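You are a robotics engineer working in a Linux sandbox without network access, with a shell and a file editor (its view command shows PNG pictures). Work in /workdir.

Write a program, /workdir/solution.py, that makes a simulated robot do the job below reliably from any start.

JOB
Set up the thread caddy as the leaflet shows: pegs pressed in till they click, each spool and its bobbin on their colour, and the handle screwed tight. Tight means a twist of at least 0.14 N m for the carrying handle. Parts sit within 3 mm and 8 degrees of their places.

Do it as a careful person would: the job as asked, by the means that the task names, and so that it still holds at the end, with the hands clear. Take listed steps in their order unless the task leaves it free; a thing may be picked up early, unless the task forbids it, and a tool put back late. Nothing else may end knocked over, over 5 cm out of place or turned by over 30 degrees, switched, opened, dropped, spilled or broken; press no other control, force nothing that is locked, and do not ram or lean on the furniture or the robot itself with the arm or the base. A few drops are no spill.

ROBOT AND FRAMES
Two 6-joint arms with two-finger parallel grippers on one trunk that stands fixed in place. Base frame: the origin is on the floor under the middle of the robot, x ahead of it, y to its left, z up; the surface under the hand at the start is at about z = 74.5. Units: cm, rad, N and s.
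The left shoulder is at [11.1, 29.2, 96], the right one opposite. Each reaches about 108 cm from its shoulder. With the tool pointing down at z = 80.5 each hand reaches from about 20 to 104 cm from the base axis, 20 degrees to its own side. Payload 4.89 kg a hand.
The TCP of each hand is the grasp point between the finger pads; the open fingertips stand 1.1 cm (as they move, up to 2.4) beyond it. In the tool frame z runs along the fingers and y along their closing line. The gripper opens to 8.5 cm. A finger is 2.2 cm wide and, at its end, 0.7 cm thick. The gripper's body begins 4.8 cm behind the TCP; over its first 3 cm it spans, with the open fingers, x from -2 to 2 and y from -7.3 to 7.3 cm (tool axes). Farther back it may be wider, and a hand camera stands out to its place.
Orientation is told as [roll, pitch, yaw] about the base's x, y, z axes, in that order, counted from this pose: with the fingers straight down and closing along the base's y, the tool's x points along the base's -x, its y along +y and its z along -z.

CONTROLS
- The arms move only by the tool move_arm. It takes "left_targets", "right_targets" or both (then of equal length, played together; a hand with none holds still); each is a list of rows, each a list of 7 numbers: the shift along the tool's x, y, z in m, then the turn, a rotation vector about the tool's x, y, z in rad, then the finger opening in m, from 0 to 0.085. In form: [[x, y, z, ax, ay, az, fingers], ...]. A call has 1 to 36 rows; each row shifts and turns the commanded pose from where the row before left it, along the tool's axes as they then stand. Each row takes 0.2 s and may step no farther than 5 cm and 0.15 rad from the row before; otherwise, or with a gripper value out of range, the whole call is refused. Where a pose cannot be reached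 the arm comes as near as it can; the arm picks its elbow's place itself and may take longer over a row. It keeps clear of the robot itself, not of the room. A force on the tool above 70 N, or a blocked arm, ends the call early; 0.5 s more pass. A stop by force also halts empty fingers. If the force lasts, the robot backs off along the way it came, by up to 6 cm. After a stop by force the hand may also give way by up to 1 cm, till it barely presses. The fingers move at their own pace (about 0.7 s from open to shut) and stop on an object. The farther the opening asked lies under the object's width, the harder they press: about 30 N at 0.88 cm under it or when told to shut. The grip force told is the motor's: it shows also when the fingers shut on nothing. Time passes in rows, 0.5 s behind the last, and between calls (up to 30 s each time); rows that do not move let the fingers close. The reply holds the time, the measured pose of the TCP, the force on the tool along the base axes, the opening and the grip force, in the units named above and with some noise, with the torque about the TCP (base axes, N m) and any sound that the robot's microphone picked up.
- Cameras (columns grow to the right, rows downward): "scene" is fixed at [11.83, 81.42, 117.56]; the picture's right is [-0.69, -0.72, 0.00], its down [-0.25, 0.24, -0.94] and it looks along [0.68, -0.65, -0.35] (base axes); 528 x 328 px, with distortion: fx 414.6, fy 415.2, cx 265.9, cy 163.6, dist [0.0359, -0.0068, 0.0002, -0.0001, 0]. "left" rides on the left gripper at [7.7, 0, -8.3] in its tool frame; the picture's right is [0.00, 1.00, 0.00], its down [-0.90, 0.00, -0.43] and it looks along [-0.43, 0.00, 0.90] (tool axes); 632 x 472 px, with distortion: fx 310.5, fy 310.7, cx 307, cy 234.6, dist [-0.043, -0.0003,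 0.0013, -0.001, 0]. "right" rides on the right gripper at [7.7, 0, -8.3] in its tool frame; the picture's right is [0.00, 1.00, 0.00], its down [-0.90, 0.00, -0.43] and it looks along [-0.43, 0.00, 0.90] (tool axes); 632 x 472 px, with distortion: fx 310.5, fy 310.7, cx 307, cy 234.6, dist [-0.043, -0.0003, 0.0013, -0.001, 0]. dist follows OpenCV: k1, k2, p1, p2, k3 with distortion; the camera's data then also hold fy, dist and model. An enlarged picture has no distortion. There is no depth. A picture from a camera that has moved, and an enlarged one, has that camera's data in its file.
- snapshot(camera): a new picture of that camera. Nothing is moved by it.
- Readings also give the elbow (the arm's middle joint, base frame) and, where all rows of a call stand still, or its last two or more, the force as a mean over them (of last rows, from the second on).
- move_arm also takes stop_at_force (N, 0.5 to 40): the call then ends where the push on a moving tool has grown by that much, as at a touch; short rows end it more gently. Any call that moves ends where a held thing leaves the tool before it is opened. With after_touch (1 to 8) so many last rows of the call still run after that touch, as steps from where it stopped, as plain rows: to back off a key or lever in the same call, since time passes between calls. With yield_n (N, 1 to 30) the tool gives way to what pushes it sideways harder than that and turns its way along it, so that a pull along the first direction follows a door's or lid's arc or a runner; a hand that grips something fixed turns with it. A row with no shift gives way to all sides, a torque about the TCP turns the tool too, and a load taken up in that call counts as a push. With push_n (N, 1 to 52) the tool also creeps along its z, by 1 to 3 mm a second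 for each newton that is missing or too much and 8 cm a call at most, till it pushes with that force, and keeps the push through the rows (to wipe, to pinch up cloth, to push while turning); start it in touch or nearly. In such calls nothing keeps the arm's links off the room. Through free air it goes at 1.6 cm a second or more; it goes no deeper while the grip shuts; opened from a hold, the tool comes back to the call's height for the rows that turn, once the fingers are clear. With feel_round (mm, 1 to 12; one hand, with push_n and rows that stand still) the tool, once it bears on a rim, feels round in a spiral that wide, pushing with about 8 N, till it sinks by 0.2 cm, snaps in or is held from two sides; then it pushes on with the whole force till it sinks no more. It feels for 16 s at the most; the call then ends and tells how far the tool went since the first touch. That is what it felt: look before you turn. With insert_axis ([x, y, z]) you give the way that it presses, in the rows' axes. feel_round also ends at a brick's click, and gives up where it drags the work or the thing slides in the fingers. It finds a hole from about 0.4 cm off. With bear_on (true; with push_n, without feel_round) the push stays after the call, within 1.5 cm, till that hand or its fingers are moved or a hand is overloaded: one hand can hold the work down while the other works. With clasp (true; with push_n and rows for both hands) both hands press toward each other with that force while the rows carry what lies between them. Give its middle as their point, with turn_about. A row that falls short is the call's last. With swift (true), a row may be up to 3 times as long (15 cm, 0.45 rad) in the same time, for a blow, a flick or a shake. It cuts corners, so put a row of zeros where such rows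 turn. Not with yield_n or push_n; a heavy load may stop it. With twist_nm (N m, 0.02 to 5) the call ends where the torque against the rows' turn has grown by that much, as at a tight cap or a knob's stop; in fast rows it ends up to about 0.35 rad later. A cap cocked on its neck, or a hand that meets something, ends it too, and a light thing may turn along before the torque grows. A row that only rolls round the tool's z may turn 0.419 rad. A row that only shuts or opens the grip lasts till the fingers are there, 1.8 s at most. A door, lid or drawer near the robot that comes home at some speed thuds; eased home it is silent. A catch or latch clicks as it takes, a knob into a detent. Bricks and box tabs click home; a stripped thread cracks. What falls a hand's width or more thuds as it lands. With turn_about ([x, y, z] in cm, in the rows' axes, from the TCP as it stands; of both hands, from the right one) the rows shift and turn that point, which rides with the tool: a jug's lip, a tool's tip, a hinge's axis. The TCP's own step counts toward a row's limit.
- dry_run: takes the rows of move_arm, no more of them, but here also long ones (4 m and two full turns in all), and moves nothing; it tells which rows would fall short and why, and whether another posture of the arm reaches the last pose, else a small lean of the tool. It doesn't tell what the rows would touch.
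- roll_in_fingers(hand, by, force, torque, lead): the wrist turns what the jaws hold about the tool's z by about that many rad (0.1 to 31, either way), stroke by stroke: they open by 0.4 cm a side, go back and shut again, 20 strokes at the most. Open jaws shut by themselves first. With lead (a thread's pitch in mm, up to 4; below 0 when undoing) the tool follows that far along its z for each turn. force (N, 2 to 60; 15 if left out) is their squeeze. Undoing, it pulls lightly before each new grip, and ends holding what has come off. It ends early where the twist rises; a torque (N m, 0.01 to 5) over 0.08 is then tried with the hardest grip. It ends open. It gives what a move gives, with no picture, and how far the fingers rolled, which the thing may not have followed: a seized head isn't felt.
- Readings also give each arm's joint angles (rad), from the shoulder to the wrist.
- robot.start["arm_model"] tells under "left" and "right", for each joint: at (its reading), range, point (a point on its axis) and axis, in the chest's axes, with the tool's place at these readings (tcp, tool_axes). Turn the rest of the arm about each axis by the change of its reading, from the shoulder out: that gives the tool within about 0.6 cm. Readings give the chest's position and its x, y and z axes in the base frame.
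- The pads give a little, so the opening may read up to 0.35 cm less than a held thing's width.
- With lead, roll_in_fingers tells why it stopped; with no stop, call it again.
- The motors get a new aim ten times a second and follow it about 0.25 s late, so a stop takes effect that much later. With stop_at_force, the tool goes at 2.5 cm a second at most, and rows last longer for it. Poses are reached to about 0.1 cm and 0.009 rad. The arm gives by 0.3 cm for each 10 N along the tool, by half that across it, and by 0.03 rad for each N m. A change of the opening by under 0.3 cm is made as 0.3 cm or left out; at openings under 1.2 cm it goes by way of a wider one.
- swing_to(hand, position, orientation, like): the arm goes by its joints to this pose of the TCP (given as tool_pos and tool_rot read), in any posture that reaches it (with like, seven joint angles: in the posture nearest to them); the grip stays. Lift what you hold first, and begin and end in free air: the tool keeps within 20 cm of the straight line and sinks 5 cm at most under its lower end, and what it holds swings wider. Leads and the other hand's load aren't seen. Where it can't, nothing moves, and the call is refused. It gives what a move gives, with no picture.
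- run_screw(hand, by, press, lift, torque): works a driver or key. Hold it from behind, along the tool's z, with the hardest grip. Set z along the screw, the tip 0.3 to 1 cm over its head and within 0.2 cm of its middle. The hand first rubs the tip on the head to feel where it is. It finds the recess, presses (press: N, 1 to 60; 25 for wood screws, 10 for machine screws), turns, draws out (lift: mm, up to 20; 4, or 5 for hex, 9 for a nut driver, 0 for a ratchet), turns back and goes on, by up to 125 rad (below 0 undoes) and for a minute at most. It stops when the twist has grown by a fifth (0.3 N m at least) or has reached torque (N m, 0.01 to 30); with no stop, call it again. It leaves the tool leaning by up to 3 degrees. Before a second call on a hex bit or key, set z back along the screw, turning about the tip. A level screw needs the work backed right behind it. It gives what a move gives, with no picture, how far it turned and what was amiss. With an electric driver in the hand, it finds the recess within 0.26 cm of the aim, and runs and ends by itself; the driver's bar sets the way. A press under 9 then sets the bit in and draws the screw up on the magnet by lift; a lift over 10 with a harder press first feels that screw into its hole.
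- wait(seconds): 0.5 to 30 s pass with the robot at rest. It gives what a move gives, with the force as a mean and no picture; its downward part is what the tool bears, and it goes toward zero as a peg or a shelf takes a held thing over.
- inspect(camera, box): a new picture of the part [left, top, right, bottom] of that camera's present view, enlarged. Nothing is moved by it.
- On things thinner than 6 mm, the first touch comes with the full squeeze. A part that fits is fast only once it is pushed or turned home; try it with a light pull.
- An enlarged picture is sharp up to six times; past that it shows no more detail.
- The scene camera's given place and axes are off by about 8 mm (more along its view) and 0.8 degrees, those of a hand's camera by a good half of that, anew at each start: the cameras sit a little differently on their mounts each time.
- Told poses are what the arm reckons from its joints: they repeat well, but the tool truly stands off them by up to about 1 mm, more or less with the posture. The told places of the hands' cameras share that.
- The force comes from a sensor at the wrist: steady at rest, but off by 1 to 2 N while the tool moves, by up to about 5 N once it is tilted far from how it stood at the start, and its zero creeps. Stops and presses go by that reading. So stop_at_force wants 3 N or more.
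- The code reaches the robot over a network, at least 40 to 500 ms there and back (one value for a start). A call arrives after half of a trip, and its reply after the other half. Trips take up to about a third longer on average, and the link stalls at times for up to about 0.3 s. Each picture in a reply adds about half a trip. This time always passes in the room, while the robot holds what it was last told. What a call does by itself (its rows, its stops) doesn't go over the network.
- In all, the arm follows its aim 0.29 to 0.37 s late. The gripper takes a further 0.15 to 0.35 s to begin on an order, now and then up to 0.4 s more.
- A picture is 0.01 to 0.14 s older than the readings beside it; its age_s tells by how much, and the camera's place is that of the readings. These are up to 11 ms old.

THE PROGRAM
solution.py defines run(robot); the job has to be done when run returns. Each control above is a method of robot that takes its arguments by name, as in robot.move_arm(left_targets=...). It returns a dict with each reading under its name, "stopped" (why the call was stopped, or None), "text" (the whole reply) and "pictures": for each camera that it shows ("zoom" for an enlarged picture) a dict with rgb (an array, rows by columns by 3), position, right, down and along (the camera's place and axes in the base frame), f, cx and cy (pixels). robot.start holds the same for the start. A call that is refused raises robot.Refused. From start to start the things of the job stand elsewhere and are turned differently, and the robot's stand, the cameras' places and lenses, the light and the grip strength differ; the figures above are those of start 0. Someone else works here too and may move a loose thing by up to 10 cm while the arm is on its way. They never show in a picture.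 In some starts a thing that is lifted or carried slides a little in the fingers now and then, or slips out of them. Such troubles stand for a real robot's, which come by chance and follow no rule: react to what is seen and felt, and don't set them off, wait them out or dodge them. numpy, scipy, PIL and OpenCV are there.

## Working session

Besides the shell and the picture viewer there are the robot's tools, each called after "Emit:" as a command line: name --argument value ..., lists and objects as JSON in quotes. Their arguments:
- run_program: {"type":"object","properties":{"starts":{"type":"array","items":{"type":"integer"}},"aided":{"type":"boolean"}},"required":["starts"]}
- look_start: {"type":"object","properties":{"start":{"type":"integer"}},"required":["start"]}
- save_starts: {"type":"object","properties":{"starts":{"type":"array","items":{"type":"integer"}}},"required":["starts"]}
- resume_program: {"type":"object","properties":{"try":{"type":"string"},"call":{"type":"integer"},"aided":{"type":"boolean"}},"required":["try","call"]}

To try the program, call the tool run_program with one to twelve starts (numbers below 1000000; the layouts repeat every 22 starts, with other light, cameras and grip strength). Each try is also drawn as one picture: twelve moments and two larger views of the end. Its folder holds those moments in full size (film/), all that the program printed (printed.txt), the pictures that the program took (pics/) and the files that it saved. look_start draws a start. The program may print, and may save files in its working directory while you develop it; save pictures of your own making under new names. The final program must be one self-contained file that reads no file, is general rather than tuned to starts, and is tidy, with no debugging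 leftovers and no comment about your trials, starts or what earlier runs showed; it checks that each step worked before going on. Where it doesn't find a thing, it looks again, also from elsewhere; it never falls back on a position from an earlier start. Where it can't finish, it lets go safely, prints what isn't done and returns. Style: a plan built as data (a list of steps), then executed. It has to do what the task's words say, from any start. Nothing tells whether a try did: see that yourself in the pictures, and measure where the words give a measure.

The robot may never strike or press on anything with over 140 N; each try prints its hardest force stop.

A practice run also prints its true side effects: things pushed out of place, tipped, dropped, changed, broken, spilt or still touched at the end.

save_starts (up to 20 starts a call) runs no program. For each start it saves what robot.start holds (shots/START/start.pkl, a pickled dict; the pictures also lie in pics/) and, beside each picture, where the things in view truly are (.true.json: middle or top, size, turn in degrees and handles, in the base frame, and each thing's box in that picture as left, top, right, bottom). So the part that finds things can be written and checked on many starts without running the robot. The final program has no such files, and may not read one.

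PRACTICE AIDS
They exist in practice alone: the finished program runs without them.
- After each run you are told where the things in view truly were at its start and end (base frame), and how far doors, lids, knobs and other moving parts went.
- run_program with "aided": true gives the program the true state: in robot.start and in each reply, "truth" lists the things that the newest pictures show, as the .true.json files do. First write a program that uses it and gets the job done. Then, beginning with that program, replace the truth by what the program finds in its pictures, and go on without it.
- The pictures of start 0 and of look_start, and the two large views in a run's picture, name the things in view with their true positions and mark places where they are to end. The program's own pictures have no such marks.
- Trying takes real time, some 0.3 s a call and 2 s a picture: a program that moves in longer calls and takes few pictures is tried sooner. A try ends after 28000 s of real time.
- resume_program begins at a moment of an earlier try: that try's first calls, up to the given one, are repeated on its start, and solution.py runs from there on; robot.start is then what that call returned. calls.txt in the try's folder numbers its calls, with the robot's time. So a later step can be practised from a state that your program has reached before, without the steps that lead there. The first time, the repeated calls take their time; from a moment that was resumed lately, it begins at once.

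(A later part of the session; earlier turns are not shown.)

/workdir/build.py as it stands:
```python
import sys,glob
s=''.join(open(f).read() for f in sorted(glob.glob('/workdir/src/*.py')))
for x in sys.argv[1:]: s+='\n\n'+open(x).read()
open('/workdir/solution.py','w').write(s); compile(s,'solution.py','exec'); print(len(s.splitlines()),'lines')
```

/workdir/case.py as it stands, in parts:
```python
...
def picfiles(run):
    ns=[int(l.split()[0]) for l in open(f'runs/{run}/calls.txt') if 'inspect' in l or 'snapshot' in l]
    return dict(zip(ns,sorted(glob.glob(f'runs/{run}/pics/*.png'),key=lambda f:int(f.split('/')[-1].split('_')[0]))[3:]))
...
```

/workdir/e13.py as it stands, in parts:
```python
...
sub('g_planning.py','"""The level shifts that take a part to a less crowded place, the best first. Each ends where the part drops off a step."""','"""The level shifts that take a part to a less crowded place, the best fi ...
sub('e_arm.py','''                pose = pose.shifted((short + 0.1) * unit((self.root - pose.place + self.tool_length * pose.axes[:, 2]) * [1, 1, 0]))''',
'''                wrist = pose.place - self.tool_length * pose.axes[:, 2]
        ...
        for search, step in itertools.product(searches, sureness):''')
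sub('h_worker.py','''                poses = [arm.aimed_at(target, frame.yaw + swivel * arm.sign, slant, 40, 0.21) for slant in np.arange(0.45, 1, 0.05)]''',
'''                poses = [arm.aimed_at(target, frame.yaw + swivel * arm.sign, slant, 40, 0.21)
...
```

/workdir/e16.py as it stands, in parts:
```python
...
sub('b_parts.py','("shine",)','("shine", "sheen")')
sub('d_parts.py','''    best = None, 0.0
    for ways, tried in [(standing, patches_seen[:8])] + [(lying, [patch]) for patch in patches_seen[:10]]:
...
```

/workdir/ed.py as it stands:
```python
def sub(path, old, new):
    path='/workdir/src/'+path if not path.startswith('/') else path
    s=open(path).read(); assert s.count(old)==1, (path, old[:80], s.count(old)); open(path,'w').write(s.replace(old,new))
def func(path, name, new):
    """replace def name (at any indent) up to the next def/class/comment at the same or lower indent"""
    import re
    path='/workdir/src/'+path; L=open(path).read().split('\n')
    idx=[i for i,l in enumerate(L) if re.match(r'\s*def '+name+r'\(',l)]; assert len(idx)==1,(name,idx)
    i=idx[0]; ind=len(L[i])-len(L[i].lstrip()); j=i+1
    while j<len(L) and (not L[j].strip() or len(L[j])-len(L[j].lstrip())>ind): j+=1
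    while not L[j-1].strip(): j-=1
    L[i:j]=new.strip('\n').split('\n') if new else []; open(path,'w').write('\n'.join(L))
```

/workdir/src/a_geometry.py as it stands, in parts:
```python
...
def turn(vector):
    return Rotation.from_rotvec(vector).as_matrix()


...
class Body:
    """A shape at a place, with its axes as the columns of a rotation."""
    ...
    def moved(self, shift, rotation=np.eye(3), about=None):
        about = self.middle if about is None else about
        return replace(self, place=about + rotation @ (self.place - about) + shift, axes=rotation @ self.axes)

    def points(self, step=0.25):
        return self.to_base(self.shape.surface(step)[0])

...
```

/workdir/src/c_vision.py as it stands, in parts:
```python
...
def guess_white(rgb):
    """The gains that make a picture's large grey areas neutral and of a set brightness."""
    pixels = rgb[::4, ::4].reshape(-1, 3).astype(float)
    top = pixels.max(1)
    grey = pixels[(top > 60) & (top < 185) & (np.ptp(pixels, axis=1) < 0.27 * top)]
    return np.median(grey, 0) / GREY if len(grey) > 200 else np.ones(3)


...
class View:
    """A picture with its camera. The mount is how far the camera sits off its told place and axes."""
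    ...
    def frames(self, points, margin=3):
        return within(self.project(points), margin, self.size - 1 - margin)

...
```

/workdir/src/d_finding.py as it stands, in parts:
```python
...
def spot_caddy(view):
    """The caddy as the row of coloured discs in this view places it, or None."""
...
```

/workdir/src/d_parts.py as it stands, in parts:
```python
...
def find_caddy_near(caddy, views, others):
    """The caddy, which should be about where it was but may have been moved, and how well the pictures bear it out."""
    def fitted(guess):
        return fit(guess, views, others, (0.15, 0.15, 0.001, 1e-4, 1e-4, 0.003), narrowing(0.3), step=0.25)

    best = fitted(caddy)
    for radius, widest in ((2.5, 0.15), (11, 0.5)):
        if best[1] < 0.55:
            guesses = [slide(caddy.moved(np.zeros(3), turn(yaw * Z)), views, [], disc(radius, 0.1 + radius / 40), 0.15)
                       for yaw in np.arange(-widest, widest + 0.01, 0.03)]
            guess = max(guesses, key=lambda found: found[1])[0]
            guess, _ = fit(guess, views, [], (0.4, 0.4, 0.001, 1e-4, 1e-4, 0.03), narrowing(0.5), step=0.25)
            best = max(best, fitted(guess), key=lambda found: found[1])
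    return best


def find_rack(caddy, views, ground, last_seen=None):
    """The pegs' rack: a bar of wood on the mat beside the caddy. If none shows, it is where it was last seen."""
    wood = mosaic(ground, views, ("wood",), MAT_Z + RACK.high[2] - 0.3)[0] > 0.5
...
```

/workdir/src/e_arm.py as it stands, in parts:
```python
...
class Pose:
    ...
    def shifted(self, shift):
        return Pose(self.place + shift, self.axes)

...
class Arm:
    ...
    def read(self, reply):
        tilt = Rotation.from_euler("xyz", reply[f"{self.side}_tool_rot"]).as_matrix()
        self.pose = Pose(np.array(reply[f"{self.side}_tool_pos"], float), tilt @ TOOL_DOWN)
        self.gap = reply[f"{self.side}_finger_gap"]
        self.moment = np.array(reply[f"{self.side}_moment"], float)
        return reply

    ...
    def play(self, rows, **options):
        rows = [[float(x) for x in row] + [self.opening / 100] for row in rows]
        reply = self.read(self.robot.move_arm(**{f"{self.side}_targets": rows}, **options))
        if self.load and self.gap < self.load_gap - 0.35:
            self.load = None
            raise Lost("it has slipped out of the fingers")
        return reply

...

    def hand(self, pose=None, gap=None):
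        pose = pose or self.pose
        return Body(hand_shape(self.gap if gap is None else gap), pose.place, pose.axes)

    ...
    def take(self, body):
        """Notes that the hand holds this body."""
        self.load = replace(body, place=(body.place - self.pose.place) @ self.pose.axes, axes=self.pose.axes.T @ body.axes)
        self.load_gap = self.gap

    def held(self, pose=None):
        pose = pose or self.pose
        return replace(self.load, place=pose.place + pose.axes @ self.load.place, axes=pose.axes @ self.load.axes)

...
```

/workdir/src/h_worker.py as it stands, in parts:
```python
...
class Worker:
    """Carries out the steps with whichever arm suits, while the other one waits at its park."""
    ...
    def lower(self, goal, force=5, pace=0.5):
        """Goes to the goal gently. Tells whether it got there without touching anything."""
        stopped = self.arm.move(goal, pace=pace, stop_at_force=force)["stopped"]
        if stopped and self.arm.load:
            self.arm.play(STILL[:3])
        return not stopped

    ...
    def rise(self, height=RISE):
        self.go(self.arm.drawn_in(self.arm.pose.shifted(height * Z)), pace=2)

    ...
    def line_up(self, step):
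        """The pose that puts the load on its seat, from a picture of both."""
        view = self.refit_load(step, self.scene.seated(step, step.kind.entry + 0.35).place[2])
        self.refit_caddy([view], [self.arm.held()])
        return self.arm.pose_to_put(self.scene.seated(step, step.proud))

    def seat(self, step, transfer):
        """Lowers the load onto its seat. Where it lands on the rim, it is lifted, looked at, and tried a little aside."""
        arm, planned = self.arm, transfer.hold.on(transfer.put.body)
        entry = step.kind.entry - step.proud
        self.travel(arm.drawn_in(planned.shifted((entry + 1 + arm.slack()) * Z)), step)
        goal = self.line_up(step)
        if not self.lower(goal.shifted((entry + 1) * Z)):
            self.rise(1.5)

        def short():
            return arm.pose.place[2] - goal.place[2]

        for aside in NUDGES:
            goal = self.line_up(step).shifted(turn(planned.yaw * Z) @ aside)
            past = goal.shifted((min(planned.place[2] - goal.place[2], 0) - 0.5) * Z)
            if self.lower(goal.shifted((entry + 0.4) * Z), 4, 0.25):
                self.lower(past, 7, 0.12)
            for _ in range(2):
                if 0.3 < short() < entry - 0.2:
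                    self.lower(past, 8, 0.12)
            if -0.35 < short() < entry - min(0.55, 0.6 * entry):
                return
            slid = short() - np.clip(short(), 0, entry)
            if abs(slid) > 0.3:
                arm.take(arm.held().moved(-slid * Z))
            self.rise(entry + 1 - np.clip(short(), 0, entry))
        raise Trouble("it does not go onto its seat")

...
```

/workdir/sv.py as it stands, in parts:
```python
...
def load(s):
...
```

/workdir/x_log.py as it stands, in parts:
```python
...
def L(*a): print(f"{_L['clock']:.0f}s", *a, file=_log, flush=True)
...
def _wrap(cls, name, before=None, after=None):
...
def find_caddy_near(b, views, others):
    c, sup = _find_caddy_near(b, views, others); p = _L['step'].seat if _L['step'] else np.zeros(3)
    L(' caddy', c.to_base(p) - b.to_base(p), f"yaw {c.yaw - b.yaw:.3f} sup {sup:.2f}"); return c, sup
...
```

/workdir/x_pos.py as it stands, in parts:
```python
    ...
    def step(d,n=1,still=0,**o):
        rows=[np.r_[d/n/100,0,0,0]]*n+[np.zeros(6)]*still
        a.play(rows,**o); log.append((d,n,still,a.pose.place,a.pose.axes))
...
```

Emit:
resume_program --try "036_start105" --call 161 --aided true

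```text
start 105: the program crashed; ended at 308 s after 2 calls; force stops 0; side effects: caddy peg5 is still touched; picture: runs/037_start105/film.png
truly, at the start (base frame, cm): red spool middle [61.2, 29.0, 77.4], turned 39.0 degrees; red bobbin middle [63.9, -1.7, 75.8], turned 8.0 degrees; yellow spool middle [54.7, 37.7, 77.4], turned 111.0 degrees; yellow bobbin middle [85.7, -31.5, 75.8], turned -65.0 degrees; green spool middle [58.8, 21.9, 77.4], turned -157.0 degrees; green bobbin middle [64.4, -14.8, 75.1], turned -89.0 degrees; blue spool middle [70.9, 29.8, 77.4], turned 162.0 degrees; blue bobbin middle [71.2, -0.5, 75.8], turned -138.0 degrees; purple spool middle [70.2, 49.4, 77.4], turned 11.0 degrees; purple bobbin middle [90.7, -13.9, 75.8], turned -134.0 degrees; pincushion middle [80.7, 30.0, 77.2], turned -156.0 degrees; thimble middle [94.9, -4.7, 76.4], turned -76.0 degrees; tape measure middle [98.5, -19.3, 76.3], turned 50.0 degrees; spool peg middle [64.0, 14.5, 79.4], turned -77.0 degrees; spool peg middle [65.1, 10.1, 79.4], turned -77.0 degrees; spool peg middle [66.1, 5.7, 79.4], turned -77.0 degrees
truly, at the end (base frame, cm): red spool middle [61.2, 29.0, 77.4], turned 39.0 degrees; red bobbin middle [63.9, -1.7, 75.8], turned 8.0 degrees; yellow spool middle [54.7, 37.7, 77.4], turned 111.0 degrees; yellow bobbin middle [85.7, -31.5, 75.8], turned -65.0 degrees; green spool middle [58.8, 21.9, 77.4], turned -157.0 degrees; green bobbin middle [64.4, -14.8, 75.1], turned -89.0 degrees; blue spool middle [70.9, 29.9, 77.4], turned 162.0 degrees; blue bobbin middle [71.2, -0.5, 75.8], turned -138.0 degrees; purple spool middle [70.2, 49.4, 77.4], turned 11.0 degrees; purple bobbin middle [90.7, -13.9, 75.8], turned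 -134.0 degrees; pincushion middle [80.7, 30.0, 77.2], turned -156.0 degrees; thimble middle [94.9, -4.7, 76.4], turned -76.0 degrees; tape measure middle [98.5, -19.3, 76.3], turned 50.0 degrees; spool peg middle [82.2, 21.4, 81.5], turned -2.0 degrees; spool peg middle [83.6, 15.8, 81.6], turned -32.0 degrees; spool peg middle [84.9, 10.2, 81.6], turned -32.0 degrees
stopped in row 11 (right hand): the force on the tool changed by as much as was asked; the commanded pose now lies on the row's line, as far along as the tool got [87.57, -1.18, 85.79] [0.0, 0.4, -2.5] 0.55 []
[('spool peg', None), ('spool peg', None), ('spool peg', None)]
None [87.56, -1.16, 85.85] [-0.9, 0.1, -4.0] 0.55 []
[('spool peg', None), ('spool peg', None), ('spool peg', None)]
Traceback (most recent call last):
  File "solution.py", line 7, in run
    show(robot.snapshot(camera='right'))
    ~~~~^^^^^^^^^^^^^^^^^^^^^^^^^^^^^^^^
  File "solution.py", line 3, in show
    print(r['stopped'], r['right_tool_pos'], r['right_ft_force'], r['right_finger_gap'], [l for l in r['text'].split('\n') if 'heard' in l])
                        ~^^^^^^^^^^^^^^^^^^
KeyError: 'right_tool_pos'
```

```bash
cd /workdir && cat > solution.py <<'E'
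def run(robot):
    def show(r):
        print(r['stopped'], r['right_tool_pos'], r['right_ft_force'], r['right_finger_gap'])
    def pegs(r):
        print([[v for k, v in t.items() if 'mid' in k or 'top' in k] for t in r.get('truth', []) if 'peg' in t['name'] or 'caddy' in t['name']])
    print([l for l in robot.start['text'].split('\n') if 'left' not in l and 'chest' not in l and 'truth' not in l][:12])
    show(robot.wait(seconds=0.6))
    pegs(robot.snapshot(camera='right'))
    import numpy as np
    from scipy.spatial.transform import Rotation
    R = Rotation.from_euler('xyz', robot.start['right_tool_rot']).as_matrix() @ np.diag([-1., 1, -1])
    for k in range(5):
        show(robot.move_arm(right_targets=[list(np.array([0, 0, .003]) @ R) + [0, 0, 0, 0]] + [[0] * 7] * 3))
    pegs(robot.snapshot(camera='right'))
E
```

```text
(no output)
```

Emit:
resume_program --try "036_start105" --call 161 --aided true

```text
start 105: the program ran to its end; ended at 316 s after 8 calls; force stops 0; side effects: caddy peg5 is still touched; picture: runs/038_start105/film.png
truly, at the start (base frame, cm): red spool middle [61.2, 29.0, 77.4], turned 39.0 degrees; red bobbin middle [63.9, -1.7, 75.8], turned 8.0 degrees; yellow spool middle [54.7, 37.7, 77.4], turned 111.0 degrees; yellow bobbin middle [85.7, -31.5, 75.8], turned -65.0 degrees; green spool middle [58.8, 21.9, 77.4], turned -157.0 degrees; green bobbin middle [64.4, -14.8, 75.1], turned -89.0 degrees; blue spool middle [70.9, 29.8, 77.4], turned 162.0 degrees; blue bobbin middle [71.2, -0.5, 75.8], turned -138.0 degrees; purple spool middle [70.2, 49.4, 77.4], turned 11.0 degrees; purple bobbin middle [90.7, -13.9, 75.8], turned -134.0 degrees; pincushion middle [80.7, 30.0, 77.2], turned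 -156.0 degrees; thimble middle [94.9, -4.7, 76.4], turned -76.0 degrees; tape measure middle [98.5, -19.3, 76.3], turned 50.0 degrees; spool peg middle [64.0, 14.5, 79.4], turned -77.0 degrees; spool peg middle [65.1, 10.1, 79.4], turned -77.0 degrees; spool peg middle [66.1, 5.7, 79.4], turned -77.0 degrees
truly, at the end (base frame, cm): red spool middle [61.2, 29.0, 77.4], turned 39.0 degrees; red bobbin middle [63.9, -1.7, 75.8], turned 8.0 degrees; yellow spool middle [54.7, 37.7, 77.4], turned 111.0 degrees; yellow bobbin middle [85.7, -31.5, 75.8], turned -65.0 degrees; green spool middle [58.8, 21.9, 77.4], turned -157.0 degrees; green bobbin middle [64.4, -14.8, 75.1], turned -89.0 degrees; blue spool middle [70.9, 29.9, 77.4], turned 162.0 degrees; blue bobbin middle [71.2, -0.5, 75.8], turned -138.0 degrees; purple spool middle [70.2, 49.4, 77.4], turned 11.0 degrees; purple bobbin middle [90.7, -13.9, 75.8], turned -134.0 degrees; pincushion middle [80.7, 30.0, 77.2], turned -156.0 degrees; thimble middle [94.9, -4.7, 76.4], turned -76.0 degrees; tape measure middle [98.5, -19.3, 76.3], turned 50.0 degrees; spool peg middle [82.2, 21.4, 81.5], turned -2.0 degrees; spool peg middle [83.6, 15.8, 81.6], turned -32.0 degrees; spool peg middle [84.9, 10.1, 81.6], turned -32.0 degrees
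['clock: 307.1', 'right_tool_pos: [87.55, -1.2, 84.74]', 'right_tool_rot: [0.0, -0.157, 0.749]', 'right_ft_force: [-0.6, -0.2, 0.5]', 'right_moment: [0.04, -0.08, 0.01]', 'right_finger_gap: 0.61', 'right_gripper_force: 25.9', 'right_joint angles: [0.298, 1.115, 0.0, 0.649, 1.904, 1.503, -0.445]', 'right_elbow: [42.32, -30.09, 114.7]', "right joints allow a turn about the tool's z of: [3.491, -2.618]"]
None [87.55, -1.2, 84.75] [-0.7, 0.0, 0.6] 0.61
[[[77.6, 85.4]], [[77.6, 85.5]], [[77.6, 85.5]]]
None [87.55, -1.19, 85.05] [-0.5, -0.1, 0.3] 0.61
None [87.55, -1.2, 85.36] [-1.0, -0.2, 0.4] 0.61
None [87.55, -1.22, 85.68] [-1.0, 0.2, 0.3] 0.61
None [87.54, -1.19, 85.96] [-0.8, -0.3, -0.3] 0.61
None [87.54, -1.21, 86.29] [-0.7, -0.5, 0.5] 0.61
[[[77.6, 85.4]], [[77.6, 85.5]], [[77.6, 85.5]]]
```

```bash
cd /workdir && python build.py && ls runs/037_start105/pics | tail -4; ls runs/038_start105/pics | tail -4; python - <<'E'
import cv2,glob,numpy as np
a=sorted(glob.glob('runs/037_start105/pics/*right.png'))[-1]; b='runs/036_start105/pics/195_zoom.png'
c=sorted(glob.glob('runs/038_start105/pics/*right.png'))[-2]
d=cv2.resize(cv2.imread('runs/036_start105/film/08_319s.png'),(632,472))
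cv2.imwrite('v/s.png',np.vstack([np.hstack([cv2.imread(a),cv2.imread(b)]),np.hstack([cv2.imread(c),d])]))
E
```

```text
2180 lines
195_right.json
195_right.png
196_right.json
196_right.png
202_right.json
202_right.png
```

View /workdir/v/s.png

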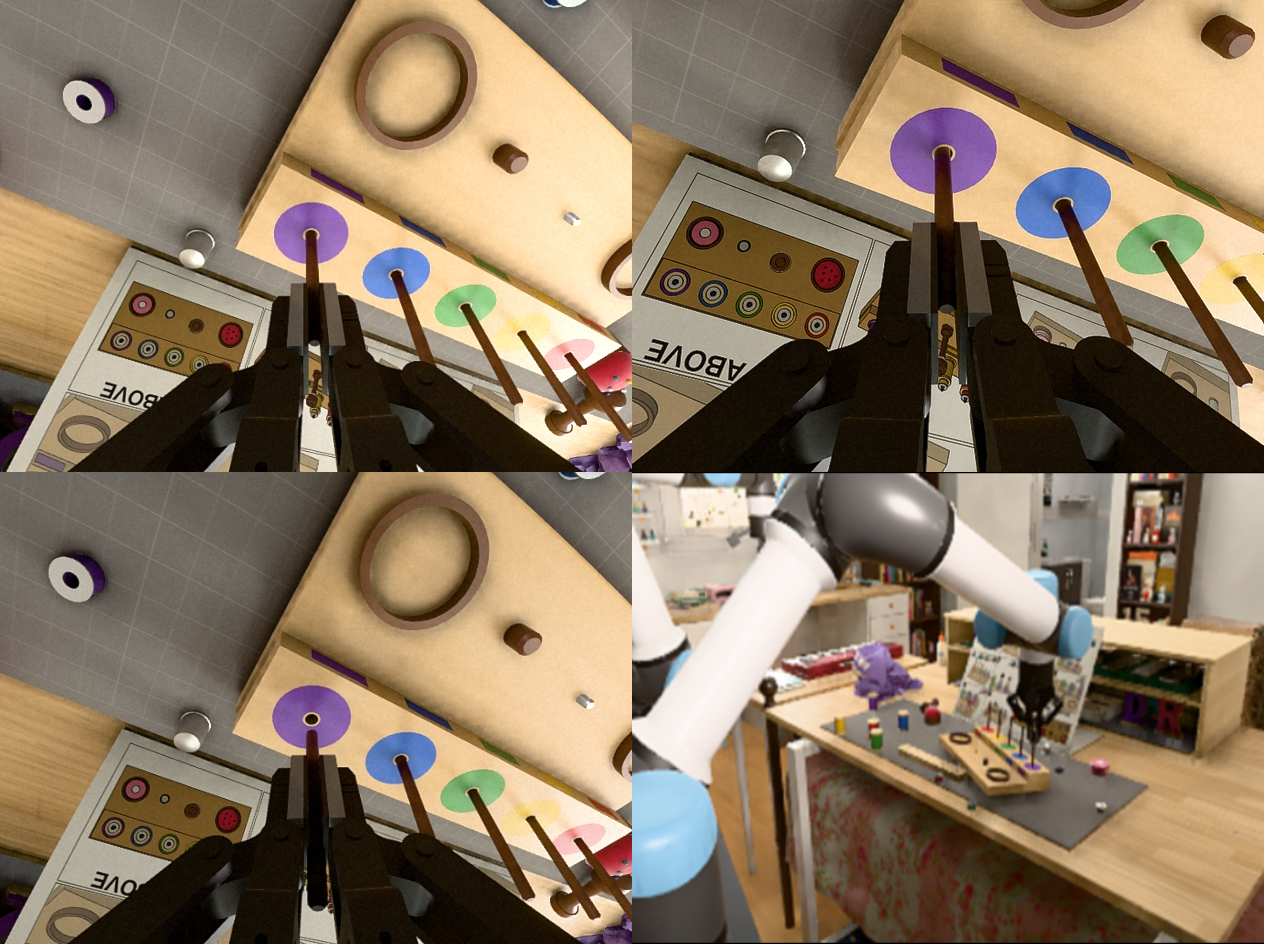

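```bash
cd /workdir; cut -c1-220 x_log.py | head -70; sed -n 95,135p runs/027_start80/log.txt | cut -c1-230; grep -n "^RISE\|RISE =" src/*.py; grep -n "RISE" src/g_planning.py | head -3
```

```text
# dev-only instrumentation
import pickle, time, traceback, sys
np.set_printoptions(precision=2, suppress=True, linewidth=170)
_L = dict(n=0, truth={}, w=None, step=None, t0=time.time(), views=[], fits=[], clock=0)
_log = open('log.txt', 'w')
def L(*a): print(f"{_L['clock']:.0f}s", *a, file=_log, flush=True)
def _dump(v): 
    d = {k: x for k, x in v.__dict__.items() if k not in ('of_interest', 'blockers')}; d['rgb'] = cv2.imencode('.jpg', v.rgb, [1, 97])[1]; return d
class _R:
    def __init__(s, r): s.r = r; s.start = r.start; s.Refused = r.Refused
    def __getattr__(s, name):
        f = getattr(s.r, name)
        def g(**k):
            t0 = time.time(); rep = f(**k); T = _L.setdefault('T', {}); T[name[:4]] = T.get(name[:4], 0) + time.time() - t0; _L['n'] += 1; _L['clock'] = rep.get('clock', _L['clock'])
            for t in rep.get('truth') or []: _L['truth'][t['name']] = t
            if name not in ('inspect', 'snapshot'):
                extra = [l for l in rep['text'].splitlines() if not l.startswith(('left', 'right', 'chest', 'clock', 'stopped'))]
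                opts = {a[:6]: b for a, b in k.items() if 'targets' not in a and a != 'insert_axis'}
                st = rep['stopped'] or ''
                if 'force on the tool changed' in st: st = 'TOUCH'
                if st or extra or set(opts) - {'stop_a'}:
                    sd = _L['w'].arm.side
                    L('   call', _L['n'], name[:4], opts, 'z', rep[sd + '_tool_pos'][2], 'F', np.array(rep[sd + '_ft_force']).round(1), 'Mz', rep[sd + '_moment'][2], 'gap', rep[sd + '_finger_gap'], st[:150], ' / '.join(e
            return rep
        return g
def _err(step, body):
    c = [t for n, t in _L['truth'].items() if step.kind.name.split()[0] in n and step.thread in n]
    if not c: return ''
    m = body.to_base([0, 0, body.shape.height / 2]); t = min(c, key=lambda t: np.linalg.norm(m - t['centre']))
    if step.kind.name == 'peg' and np.linalg.norm((m - t['centre'])[:2]) > 2: return ''
    return f"err{m - t['centre']} tilt {np.degrees(tilt_of(head_up(body).axis)):.1f}/{t.get('tilt')}"
def _wrap(cls, name, before=None, after=None):
    f = getattr(cls, name)
    def g(s, *a, **k):
        b = before(s, *a, **k) if before else None
        try: r = f(s, *a, **k)
        except Trouble as e:
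            if not hasattr(e, 'told'):
                e.told = 1; L('TROUBLE in', name, 'call', _L['n'], e)
                if _L['views'] and _L['w'].scene and _L['w'].scene.ground: _case('trouble', _L['views'][-2:], _L['w'].scene.loose.get(_L['step']), _L['w'].scene.bodies(but=_L['step']), state=_state(_L['w']))
                if _L['views']: _shot('trouble', _L['views'][-1], [x for x in [_L['w'].arm.load and _L['w'].arm.held(), _L['w'].scene and _L['w'].scene.loose.get(_L['step'])] if x])
            raise
        if after: after(s, r, b, *a, **k)
        return r
    setattr(cls, name, g)
def _pic(s, v, b, *a, **k):
    v.tag = _L['n']; v.hand = (s.pose.place, s.pose.axes, s.gap); _L['views'].append(v)
    del _L['views'][:-4]
_wrap(Arm, 'picture', None, _pic)
def _shot(name, view, bodies):
    im = view.rgb.copy()
    for b in bodies:
        P, _ = seen_edges(b, view, [o for o in bodies if o is not b], .15)
        for u in view.project(P): cv2.circle(im, (int(round(u[0] * 8)), int(round(u[1] * 8))), 6, (0, 255, 255), -1, cv2.LINE_AA, 3)
    cv2.imwrite(f"{view.tag:04d}_{name}.jpg", im[..., ::-1])
def _b(b): return None if b is None else ([k for k, x in globals().items() if x is b.shape][0], b.place, b.axes, b.colour)
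def _case(name, views, body, others, **more):
    pickle.dump(dict(views=[_dump(v) for v in views], body=_b(body), others=[_b(o) for o in others], truth=dict(_L['truth']), step=_L['step'] and PLAN.index(_L['step']), **more), open(f"{views[-1].tag:04d}_{name}.pkl", '
def _state(s):
    c = s.scene
    return dict(n=_L['n'], caddy=_b(c.caddy), rack=_b(c.rack), heights=cv2.imencode('.png', np.round((c.ground.heights - TABLE_Z) * 100).astype(np.uint16))[1], limits=c.ground.limits, frame=_b(c.ground.frame), loose={PLA
                arms=[dict(mount=a.mount, white=a.white, opening=a.opening, pose=(a.pose.place, a.pose.axes), gap=a.gap) for a in s.arms])
def _do(s, step, *a):
    _L['step'] = step; L('==', step.name, f"call {_L['n']} real {time.time() - _L['t0']:.0f}"); pickle.dump(_state(s), open(f"state{PLAN.index(step):02d}.pkl", 'wb'))
_wrap(Worker, 'do', _do)
_wrap(Worker, 'calibrate', None, lambda s, r, b, arm: L('mount', arm.side, arm.mount.round(3), s.scene.caddy.place))
def _look(s, r, b, step, *a):
    r = _L['views'][-2:]
    body = s.scene.loose[step]; L(' look', s.arm.side[0], 'moved', body.middle - b.middle, _err(step, body), f"e {evidence(body, r, s.scene.bodies(but=step)):.2f}")
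    for v in r: _shot('look', v, [body])
396s  load 218 shift(tool) [ 0.    0.03 -0.04] turn [-0.001, 0.002] sup 0.86 
396s  caddy [-0.   -0.01 -0.  ] yaw -0.000 sup 0.93
398s  load 220 shift(tool) [-0.   -0.05 -0.05] turn [-0.002, -0.001] sup 0.85 
398s  caddy [-0.01 -0.02  0.  ] yaw -0.000 sup 0.96
413s    call 223 move {'stop_a': 7} z 83.43 F [0.1 0.2 0.9] Mz 0.0 gap 3.16 TOUCH 
414s  seated, off [-0.06  0.06  0.07]
418s  done 
418s == green spool call 227 real 1369
426s  look l moved [ 0.   -0.01  0.  ]  e 0.91
426s  pick l>up[0.0 h0.0 p0.0/0.0 q0.0/0.0] lean 0.00 grip 4.2,2.2 at [-6.8 38.1  2.2] ax [0. 0. 1.] z 79.56
430s  there e 0.91 [ 0.04 -0.02  0.06]
434s  there e 0.93 [-0.   -0.02  0.04]
440s  load 239 shift(tool) [-0.05  0.02 -0.03] turn [-0.001, 0.002] sup 0.80 
445s    call 241 move {'stop_a': 3.5} z 79.52 F [-0.5  0.1  1.7] Mz 0.0 gap 2.96 TOUCH 
463s  look r moved [ 0.    0.02 -0.04]  e 0.92
463s  pick r[0.2 h0.0 p0.1/0.0 q0.0/0.0] lean 0.00 grip 4.2,2.2 at [-11.5  23.6   2.2] ax [0. 0. 1.] z 79.56
468s  there e 0.94 [ 0.03 -0.01  0.03]
472s  there e 0.93 [0.04 0.01 0.03]
479s  load 258 shift(tool) [-0.02  0.03 -0.02] turn [-0.001, 0.0] sup 0.87 
479s  caddy [ 0.04  0.05 -0.  ] yaw -0.005 sup 0.93
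480s  load 260 shift(tool) [-0.    0.01 -0.01] turn [-0.0, -0.002] sup 0.87 
480s  caddy [-0.01  0.    0.  ] yaw 0.000 sup 0.91
496s    call 263 move {'stop_a': 7} z 83.38 F [-0.2 -0.2  1.5] Mz 0.02 gap 2.96 TOUCH 
497s  seated, off [ 0.03  0.04 -0.  ]
500s  done 
500s == blue spool call 267 real 1606
507s  look r moved [0.06 0.01 0.  ]  e 0.90
507s  pick r[0.0 h0.0 p0.0/0.0 q0.0/0.0] lean 0.00 grip 4.2,2.2 at [-23.1  24.9   2.2] ax [ 0. -0.  1.] z 79.56
510s  there e 0.94 [0.01 0.02 0.03]
514s  there e 0.93 [-0.01 -0.    0.04]
521s  load 279 shift(tool) [-0.02 -0.   -0.03] turn [0.0, 0.001] sup 0.87 
521s  caddy [ 0.03 -0.02  0.  ] yaw -0.000 sup 0.95
523s  load 281 shift(tool) [-0.    0.04  0.02] turn [-0.001, -0.003] sup 0.89 
523s  caddy [-0.01  0.01  0.  ] yaw 0.000 sup 0.95
538s    call 284 move {'stop_a': 7} z 83.33 F [-0.3  0.   2.4] Mz 0.01 gap 3.16 TOUCH 
539s  seated, off [ 0.07 -0.    0.01]
542s  done 
542s == purple spool call 288 real 1731
550s  look r moved [-0.01  0.04 -0.  ]  e 0.89
550s  pick r[0.0 h0.0 p0.0/0.0 q0.0/0.0] lean 0.00 grip 4.2,2.2 at [-23.9  17.7   2.2] ax [ 0. -0.  1.] z 79.55
552s  there e 0.94 [ 0.05 -0.02  0.02]
src/g_planning.py:11:RISE = 7.5
11:RISE = 7.5
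105:        if cost < limit and arm.reaches(pose) and arm.reaches(pose.shifted(RISE * Z), 1.0):
247:        if arm.reaches(pose) and arm.reaches(pose.shifted(RISE * Z), 1.0):
```

```bash
cd /workdir && cat > e17.py <<'E'
from ed import *
sub('e_arm.py', '''        self.moment = np.array(reply[f"{self.side}_moment"], float)
''', '''        self.burden = -reply[f"{self.side}_ft_force"][2]
        self.moment = np.array(reply[f"{self.side}_moment"], float)
''')
sub('e_arm.py', '''    def hand(self, pose=None, gap=None):
''', '''    def weigh(self):
        """What the tool bears, as a mean at rest."""
        self.play([np.zeros(6)] * 3)
        return self.burden

    def hand(self, pose=None, gap=None):
''')
sub('h_worker.py', '''    def seat(self, step, transfer):
''', '''    def sticks(self, height, weight):
        """Lifts a load of this weight off what it has met. If the caddy comes along, both are let down again."""
        self.rise(height)
        stuck = self.arm.weigh() > weight + 2
        if stuck:
            self.lower(self.arm.pose.shifted(-(height + 1.5) * Z), 8, 0.12)
        return stuck

    def seat(self, step, transfer):
''')
sub('h_worker.py', '''        goal = self.line_up(step)
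        if not self.lower(goal.shifted((entry + 1) * Z)):
            self.rise(1.5)
''', '''        weight = arm.weigh()
        goal = self.line_up(step)
        hangs_free = self.lower(goal.shifted((entry + 1) * Z)) and abs(arm.burden - weight) < 2.5
        if not hangs_free and self.sticks(1.5, weight):
            return
''')
sub('h_worker.py', '''            self.rise(entry + 1 - np.clip(short(), 0, entry))
''', '''            if self.sticks(entry + 1 - np.clip(short(), 0, entry), weight):
                return
''')
sub('d_parts.py', '''            best = max(best, fitted(guess), key=lambda found: found[1])
    return best
''', '''            best = max(best, fitted(guess), key=lambda found: found[1])
    for seen in filter(None, map(spot_caddy, views)) if best[1] < 0.35 else ():
        guess = Body(CADDY, np.r_[seen.place[:2], MAT_Z], turn(seen.yaw * Z))
        best = max(best, fitted(guess), key=lambda found: found[1])
    return best
''')
E
python e17.py && cat > x_slide.py <<'E'
# dev-only: pretend that the load has slid after the first look
_SL = dict(first=False, seen=set())
_D = dict(peg=[2.0, 3.5, 2.6, 2.3, 3.0], spool=[1.5, 2.5, 0.8, 0, 0], bobbin=[0.4, 0.8, 0, 0, 0.6], pincushion=[1.3], thimble=[0.9], handle=[1.3])
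_D['tape measure'] = [0.9]
def _seat0(s, step, t): _SL['first'] = step not in _SL['seen']; _SL['seen'].add(step)
_wrap(Worker, 'seat', _seat0)
_lu = Worker.line_up
def _line_up(s, step):
    goal = _lu(s, step)
    if _SL['first']:
        _SL['first'] = False
        ds = _D[step.kind.name]; d = ds[((COLOURS.index(step.colour) if step.colour else 0) + int(abs(s.robot.start['right_tool_pos'][0]) * 100)) % len(ds)]
        s.arm.take(s.arm.held().moved(d * Z)); goal = goal.shifted(-d * Z); L(' FAKE SLIDE', d)
    return goal
Worker.line_up = _line_up
_wrap(Worker, 'sticks', lambda s, h, w: s.arm.burden - w, lambda s, r, b, h, w: L(' sticks', r, f'before {b:.1f} weight {w:.1f}'))
_wrap(Arm, 'weigh', lambda s: s.burden, lambda s, r, b: L(f' weigh {r:.1f} single {b:.1f}'))
E
grep -n "^COLOURS" src/*.py; tail -22 x_log.py | cut -c1-200; cat x_set.py
```

```text
src/a_geometry.py:14:COLOURS = ("red", "yellow", "green", "blue", "purple")
def _conf(s, r, b, step):
    v = _L['views'][-1]; L(' done', _err(step, s.scene.seated(step))); _shot('done', v, [s.scene.seated(step)])
_wrap(Worker, 'confirm', None, _conf)
def _read(s, r, b, views, *a):
    was, done, t0 = b
    def note(st):
        if r[st] == 0: return 'MISSING'
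        body = s.loose[st]; e = _err(st, body); off = e and np.abs(np.array(e[4:e.index(']')].split(), float)).max() > .4
        moved = st in was and np.linalg.norm(body.middle - was[st].middle) > 1
        return f"e{r[st]:.2f} at{s.caddy.to_local(body.middle).round(1)} {e}" if moved or off or st in done else ''
    L('read', len(views), f'pics {time.process_time() - t0:.0f}s', 'REOPENED' * (len(done) > len(s.done)), ' | '.join(f"{st.name} {note(st)}" for st in r if note(st)))
    _case('survey', views, s.caddy, s.bodies()[1:], state=_state(_L['w']), was={PLAN.index(k): _b(x) for k, x in was.items()})
_wrap(Scene, 'read', lambda s, *a: (dict(s.loose), list(s.done), time.process_time()), _read)
for _n in ('travel', 'go', 'lower', 'refit_load', 'refit_caddy', 'press', 'screw', 'set_down', 'attempt', 'withdraw'): _wrap(Worker, _n)
_wrap(Worker, 'put_aside', lambda s, step: L(' put aside'))
_wrap(Worker, '__init__', lambda s, *a: _L.__setitem__('w', s))
_run = run
def run(robot):
    try: _run(_R(robot))
    except Exception:
        print(traceback.format_exc()[-300:] if not isinstance(sys.exc_info()[1], Trouble) else sys.exc_info()[1]); L(traceback.format_exc())
    w = _L['w']; print('done', len(w.scene.done) if w.scene else None, f"real {time.time() - _L['t0']:.0f} cpu {time.process_time():.0f}"); import resource; L({k: round(x) for k, x in _L['T'].items()}
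_ONLY=list(range(15)); _DROP=[2,4,6,7,9,10,12,13]
```

```bash
cd /workdir && export OMP_NUM_THREADS=1 OPENBLAS_NUM_THREADS=1 && python build.py x_log.py x_slide.py && cat > t39.py <<'E'
from case import *
import time
r='036_start105'; F=picfiles(r); V=[]
for n in [n for n in F if 172<=n<=195]:
    j=json.load(open(F[n][:-3]+'json')); j['rgb']=cv2.imread(F[n])[...,::-1].copy(); V.append(View(j,white=guess_white(j['rgb'])))
c=Body(CADDY,np.array([84.9,10.2,MAT_Z]),turn(np.radians(13)*Z))
vs=sorted(V,key=lambda v:-v.frames(c.points(.5)).mean())[:3]
for v in vs:
    s=spot_caddy(v); print(s and (s.place,np.degrees(s.yaw),s.axis))
t=time.time(); b,s=find_caddy_near(c,vs,[]); print(b.place,np.degrees(b.yaw),s,time.time()-t)
E
python t39.py
```

```text
2333 lines
(array([83.02, -3.66, 75.32]), np.float64(-10.295618511746955), array([ 0.05, -0.01,  1.  ]))
(array([83.08, -3.7 , 75.53]), np.float64(-9.96303083485493), array([ 0.06, -0.01,  1.  ]))
None
[83.51 -2.76 75.2 ] -10.15920206900148 0.22277255356311798 11.047586917877197
```

Emit:
run_program --starts '[17,4,9]' --aided true

```text
start 17: the program ran to its end; ended at 1628 s after 766 calls; force stops 0; side effects: none; picture: runs/039_start17/film.png
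truly, at the start (base frame, cm): red spool middle [61.2, 29.0, 77.4], turned 39.0 degrees; red bobbin middle [63.9, -1.7, 75.8], turned 8.0 degrees; yellow spool middle [54.7, 37.7, 77.4], turned 111.0 degrees; yellow bobbin middle [85.7, -31.5, 75.8], turned -65.0 degrees; green spool middle [58.8, 21.9, 77.4], turned -157.0 degrees; green bobbin middle [64.4, -14.8, 75.1], turned -89.0 degrees; blue spool middle [70.9, 29.8, 77.4], turned 162.0 degrees; blue bobbin middle [71.2, -0.5, 75.8], turned -138.0 degrees; purple spool middle [70.2, 49.4, 77.4], turned 11.0 degrees; purple bobbin middle [90.7, -13.9, 75.8], turned -134.0 degrees; pincushion middle [80.7, 30.0, 77.2], turned -156.0 degrees; thimble middle [94.9, -4.7, 76.4], turned -76.0 degrees; tape measure middle [98.5, -19.3, 76.3], turned 50.0 degrees; spool peg middle [64.0, 14.5, 79.4], turned -77.0 degrees; spool peg middle [65.1, 10.1, 79.4], turned -77.0 degrees; spool peg middle [66.1, 5.7, 79.4], turned -77.0 degrees
truly, at the end (base frame, cm): red spool middle [81.6, 21.5, 81.2], turned -6.0 degrees; red bobbin middle [81.6, 21.5, 84.0], turned -2.0 degrees; yellow spool middle [83.0, 15.8, 81.2], turned 68.0 degrees; yellow bobbin middle [83.0, 15.8, 84.0], turned 15.0 degrees; green spool middle [84.3, 10.2, 81.2], turned 160.0 degrees; green bobbin middle [84.3, 10.2, 84.0], turned -116.0 degrees; blue spool middle [85.7, 4.6, 81.2], turned 126.0 degrees; blue bobbin middle [85.7, 4.6, 84.0], turned -175.0 degrees; purple spool middle [87.1, -0.9, 81.2], turned -33.0 degrees; purple bobbin middle [87.1, -1.1, 84.0], turned -111.0 degrees; pincushion middle [73.8, 18.4, 79.2], turned 102.0 degrees; thimble middle [77.3, 3.9, 78.4], turned -46.0 degrees; tape measure middle [78.9, -2.4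, 78.3], turned 81.0 degrees; spool peg middle [81.7, 21.5, 81.5], turned -47.0 degrees; spool peg middle [83.1, 15.9, 81.5], turned -31.0 degrees; spool peg middle [84.4, 10.2, 81.5], turned -32.0 degrees
The peg of the red hole: it is not in the fingers as it should be.
The pincushion: it is not in the fingers as it should be.
The tape measure: it is not in the fingers as it should be.
The handle is tight: it bore 0.24 N m.
The caddy is set up.
done 19 real 4709 cpu 98

start 4: the program ran to its end; ended at 1330 s after 685 calls; force stops 0; side effects: none; picture: runs/039_start4/film.png
truly, at the start (base frame, cm): red spool middle [46.7, 29.8, 77.4], turned -174.0 degrees; red bobbin middle [56.5, 0.4, 75.8], turned 26.0 degrees; yellow spool middle [50.0, 40.4, 77.4], turned -89.0 degrees; yellow bobbin middle [53.6, -17.0, 75.6], turned -24.0 degrees; green spool middle [46.4, 23.0, 77.4], turned -148.0 degrees; green bobbin middle [60.7, -26.2, 75.8], turned -12.0 degrees; blue spool middle [58.8, 36.7, 77.4], turned -9.0 degrees; blue bobbin middle [65.0, -18.9, 75.8], turned -3.0 degrees; purple spool middle [53.7, 54.0, 77.4], turned -156.0 degrees; purple bobbin middle [76.1, 20.7, 75.8], turned -156.0 degrees; pincushion middle [67.2, 55.8, 77.2], turned 42.0 degrees; thimble middle [68.0, -1.5, 76.4], turned -56.0 degrees; tape measure middle [77.9, -8.8, 76.3], turned 70.0 degrees; spool peg middle [49.8, 24.3, 79.4], turned -77.0 degrees; spool peg middle [50.8, 19.9, 79.4], turned -77.0 degrees; spool peg middle [51.8, 15.5, 79.4], turned -77.0 degrees
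truly, at the end (base frame, cm): red spool middle [67.9, 31.0, 81.2], turned -130.0 degrees; red bobbin middle [67.9, 31.2, 84.0], turned 102.0 degrees; yellow spool middle [69.3, 25.5, 81.2], turned -135.0 degrees; yellow bobbin middle [69.2, 25.4, 84.0], turned -25.0 degrees; green spool middle [70.5, 19.8, 81.2], turned 170.0 degrees; green bobbin middle [70.4, 19.8, 84.0], turned 64.0 degrees; blue spool middle [71.8, 14.1, 81.2], turned -54.0 degrees; blue bobbin middle [71.8, 14.1, 84.0], turned 52.0 degrees; purple spool middle [73.0, 8.6, 81.2], turned 165.0 degrees; purple bobbin middle [73.0, 8.6, 84.0], turned 175.0 degrees; pincushion middle [60.0, 28.2, 79.2], turned -49.0 degrees; thimble middle [63.3, 13.4, 78.4], turned -87.0 degrees; tape measure middle [64.7, 7.3, 78.3], turned 100.0 degrees; spool peg middle [67.9, 31.1, 81.5], turned -122.0 degrees; spool peg middle [69.2, 25.5, 81.5], turned -32.0 degrees; spool peg middle [70.5, 19.8, 81.5], turned -32.0 degrees
The pincushion: it is not in the fingers as it should be.
The handle is tight: it bore 0.23 N m.
The caddy is set up.
done 19 real 3767 cpu 66

start 9: the program ran to its end; ended at 1673 s after 833 calls; force stops 0; side effects: none; picture: runs/039_start9/film.png
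truly, at the start (base frame, cm): red spool middle [74.0, 35.5, 77.4], turned 111.0 degrees; red bobbin middle [80.8, -31.2, 75.8], turned 150.0 degrees; yellow spool middle [61.2, 51.0, 77.4], turned -63.0 degrees; yellow bobbin middle [76.0, -33.2, 75.8], turned 104.0 degrees; green spool middle [53.7, 43.3, 77.4], turned 140.0 degrees; green bobbin middle [65.1, -11.3, 75.1], turned 92.0 degrees; blue spool middle [69.7, 43.0, 77.4], turned -130.0 degrees; blue bobbin middle [89.9, -17.6, 75.8], turned -86.0 degrees; purple spool middle [61.4, 11.4, 77.4], turned -118.0 degrees; purple bobbin middle [90.0, -9.7, 75.8], turned -64.0 degrees; pincushion middle [80.1, 46.0, 77.2], turned 106.0 degrees; thimble middle [88.2, -5.4, 76.4], turned 100.0 degrees; tape measure middle [97.2, -15.3, 76.3], turned 110.0 degrees; spool peg middle [64.8, 17.5, 79.4], turned -77.0 degrees; spool peg middle [65.8, 13.1, 79.4], turned -77.0 degrees; spool peg middle [66.8, 8.7, 79.4], turned -77.0 degrees
truly, at the end (base frame, cm): red spool middle [83.0, 24.6, 81.2], turned 67.0 degrees; red bobbin middle [82.9, 24.6, 84.0], turned 179.0 degrees; yellow spool middle [84.3, 19.0, 81.2], turned -98.0 degrees; green spool middle [85.7, 13.2, 81.2], turned 95.0 degrees; blue spool middle [86.9, 7.8, 81.2], turned -176.0 degrees; blue bobbin middle [86.8, 7.7, 84.0], turned -86.0 degrees; purple spool middle [88.2, 2.0, 81.2], turned -163.0 degrees; purple bobbin middle [88.3, 2.0, 84.0], turned 5.0 degrees; pincushion middle [75.0, 21.6, 79.2], turned 47.0 degrees; thimble middle [78.5, 7.0, 78.4], turned 25.0 degrees; tape measure middle [80.0, 0.7, 78.3], turned 141.0 degrees; spool peg middle [83.0, 24.6, 81.5], turned -2.0 degrees; spool peg middle [84.3, 19.0, 81.5], turned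 -167.0 degrees; spool peg middle [85.6, 13.3, 81.5], turned -32.0 degrees; spool peg middle [86.9, 7.7, 81.5], turned -32.0 degrees; spool peg middle [88.2, 2.0, 81.5], turned -123.0 degrees
The red bobbin: it has been moved.
The blue bobbin: it has slipped out of the fingers.
The pincushion: it is not in the fingers as it should be.
The tape measure: it is not in the fingers as it should be.
The handle is tight: it bore 0.23 N m.
The caddy is set up.
done 19 real 4540 cpu 105
```

```bash
cd /workdir; for s in 17 4 9; do echo "--- $s"; grep -E "==|FAKE SLIDE [0-9]\.|sticks|snap|TROUBLE|put aside" runs/039_start$s/log.txt | sed -E 's/ call [0-9]+ real [0-9]+//; s/call [0-9]+ move //; s/Mz.*gap [0-9.]+//; s/^[0-9]+s +//' | cut -c1-70 | tr '\n' ';' | sed 's/==/\n/g' | grep -E "sticks|TROUB|peg"; done; python - <<'E'
import re,glob,numpy as np
d=[]
for f in glob.glob('runs/039*/log.txt'):
    for m in re.finditer(r'weigh (\S+) single (\S+)',open(f).read()): d.append(float(m[1])-float(m[2]))
print(len(d),np.std(d),np.abs(d).max())
for f in glob.glob('runs/039*/log.txt'):
    print([(round(float(m[1])-float(m[3]),1),m[2]) for m in re.finditer(r'weigh (\S+) single \S+\n(?:.*call.*\n)*.* sticks (\S+) before \S+ weight (\S+)',open(f).read())])
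E
```

```text
--- 17
 peg of the red hole;FAKE SLIDE 2.3;sticks False before 2.8 weight -0.8;TROUBLE in refit_load call 66 it is not in the fingers as it should be;put aside;{'push_n': 20} z 87.73 F [ 0.4  0.  18.2]   heard: snap;
 peg of the yellow hole;FAKE SLIDE 3.0;sticks True before 5.4 weight -0.4;{'push_n': 20} z 87.79 F [ 0.6  0.  19.1]   heard: snap;
 peg of the green hole;FAKE SLIDE 2.0;sticks False before 4.1 weight -0.5;{'push_n': 32} z 87.68 F [ 1.8 -0.2 31.3]   heard: snap;
 peg of the blue hole;FAKE SLIDE 3.5;sticks False before 4.7 weight -0.7;sticks False before -0.1 weight -0.7;sticks False before 0.2 weight -0.7;{'push_n': 32} z 87.68 F [ 0.7  0.3 30.8]   heard: snap;
 peg of the purple hole;FAKE SLIDE 2.6;sticks False before 4.7 weight -0.3;{'push_n': 20} z 87.8 F [-0.9  0.7 14. ]   heard: snap;
 pincushion;FAKE SLIDE 1.3;TROUBLE in refit_load call 515 it is not in the fingers as it should b;put aside;
 thimble;FAKE SLIDE 0.9;sticks False before 0.6 weight -0.0;sticks False before 0.3 weight -0.0;sticks False before 1.0 weight -0.0;
 tape measure;FAKE SLIDE 0.9;TROUBLE in refit_load call 621 it is not in the fingers as it should b;put aside;
 handle;FAKE SLIDE 1.3;sticks False before -0.8 weight -0.3;{'move': 3630, 'snap': 7, 'insp': 239, 'roll': 737} rss 477;
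--- 4
 peg of the red hole;FAKE SLIDE 2.6;sticks False before 0.2 weight -0.3;{'push_n': 20} z 87.74 F [-0.6  0.1 18.9]   heard: snap;
 peg of the yellow hole;FAKE SLIDE 2.3;sticks False before 4.9 weight -0.3;{'push_n': 32} z 87.66 F [ 0.2 -0.2 32.6]   heard: snap;
 peg of the green hole;FAKE SLIDE 3.0;sticks False before 4.1 weight -0.6;sticks False before 3.2 weight -0.6;sticks False before 0.2 weight -0.6;{'push_n': 20} z 87.7 F [-0.1  0.4 20.4]   heard: snap;
 peg of the blue hole;FAKE SLIDE 2.0;sticks False before -4.1 weight -0.5;sticks False before 2.4 weight -0.5;sticks False before 0.0 weight -0.5;{'push_n': 20} z 87.75 F [ 0.2 -0.6 19.5]   heard: snap;
 peg of the purple hole;FAKE SLIDE 3.5;sticks False before 3.4 weight -0.9;{'push_n': 20} z 87.71 F [-0.5 -0.2 18.5]   heard: snap;
 pincushion;FAKE SLIDE 1.3;TROUBLE in refit_load call 454 it is not in the fingers as it should b;put aside;
 handle;FAKE SLIDE 1.3;sticks False before 0.0 weight -0.5;sticks False before -0.7 weight -0.5;sticks False before -0.1 weight -0.5;sticks False before -0.3 weight -0.5;{'move': 2967, 'snap': 7, 'insp': 151, 'roll': 572} rss 464;
--- 9
 peg of the red hole;FAKE SLIDE 2.3;sticks False before 4.3 weight 0.4;{'push_n': 20} z 87.81 F [ 0.2  0.2 15.4]   heard: snap;
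 peg of the yellow hole;FAKE SLIDE 3.0;sticks False before 6.2 weight 0.8;sticks False before -0.6 weight 0.8;sticks False before 0.0 weight 0.8;{'push_n': 20} z 87.81 F [ 0.3 -0.3 15.4]   heard: snap;
 peg of the green hole;FAKE SLIDE 2.0;sticks False before 3.0 weight 0.7;sticks False before -0.4 weight 0.7;sticks False before -0.3 weight 0.7;{'push_n': 20} z 87.79 F [ 0.4  0.3 13.3]   heard: snap;
 peg of the blue hole;FAKE SLIDE 3.5;sticks False before 3.4 weight 0.1;sticks False before 4.3 weight 0.1;sticks False before 0.8 weight 0.1;{'push_n': 20} z 87.85 F [ 0.4 -0.1 17.2]   heard: snap;
 peg of the purple hole;FAKE SLIDE 2.6;sticks False before 2.5 weight 1.6;{'push_n': 32} z 87.73 F [-1.   0.4 32.3]   heard: snap;
 red bobbin;TROUBLE in still_there call 373 it has been moved;
 blue bobbin;TROUBLE in go call 495 it has slipped out of the fingers;FAKE SLIDE 0.8;
 pincushion;FAKE SLIDE 1.3;TROUBLE in refit_load call 581 it is not in the fingers as it should b;put aside;
 tape measure;FAKE SLIDE 0.9;TROUBLE in refit_load call 671 it is not in the fingers as it should b;put aside;
98 0.21219828766069432 0.5
[(0.6, 'False'), (-0.3, 'False'), (0.7, 'False'), (0.6, 'False'), (-0.2, 'False'), (0.3, 'False'), (1.4, 'False'), (0.0, 'False'), (0.8, 'False'), (1.2, 'False'), (-0.9, 'False')]
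[(0.8, 'False'), (7.0, 'True'), (1.0, 'False'), (1.1, 'False'), (0.7, 'False'), (1.1, 'False'), (0.8, 'False'), (1.2, 'False'), (0.4, 'False'), (1.4, 'False'), (0.1, 'False')]
[(0.1, 'False'), (0.2, 'False'), (0.3, 'False'), (0.1, 'False'), (0.6, 'False'), (0.5, 'False'), (0.2, 'False'), (0.1, 'False'), (0.3, 'False'), (0.7, 'False'), (0.5, 'False'), (0.7, 'False'), (0.3, 'False')]
```

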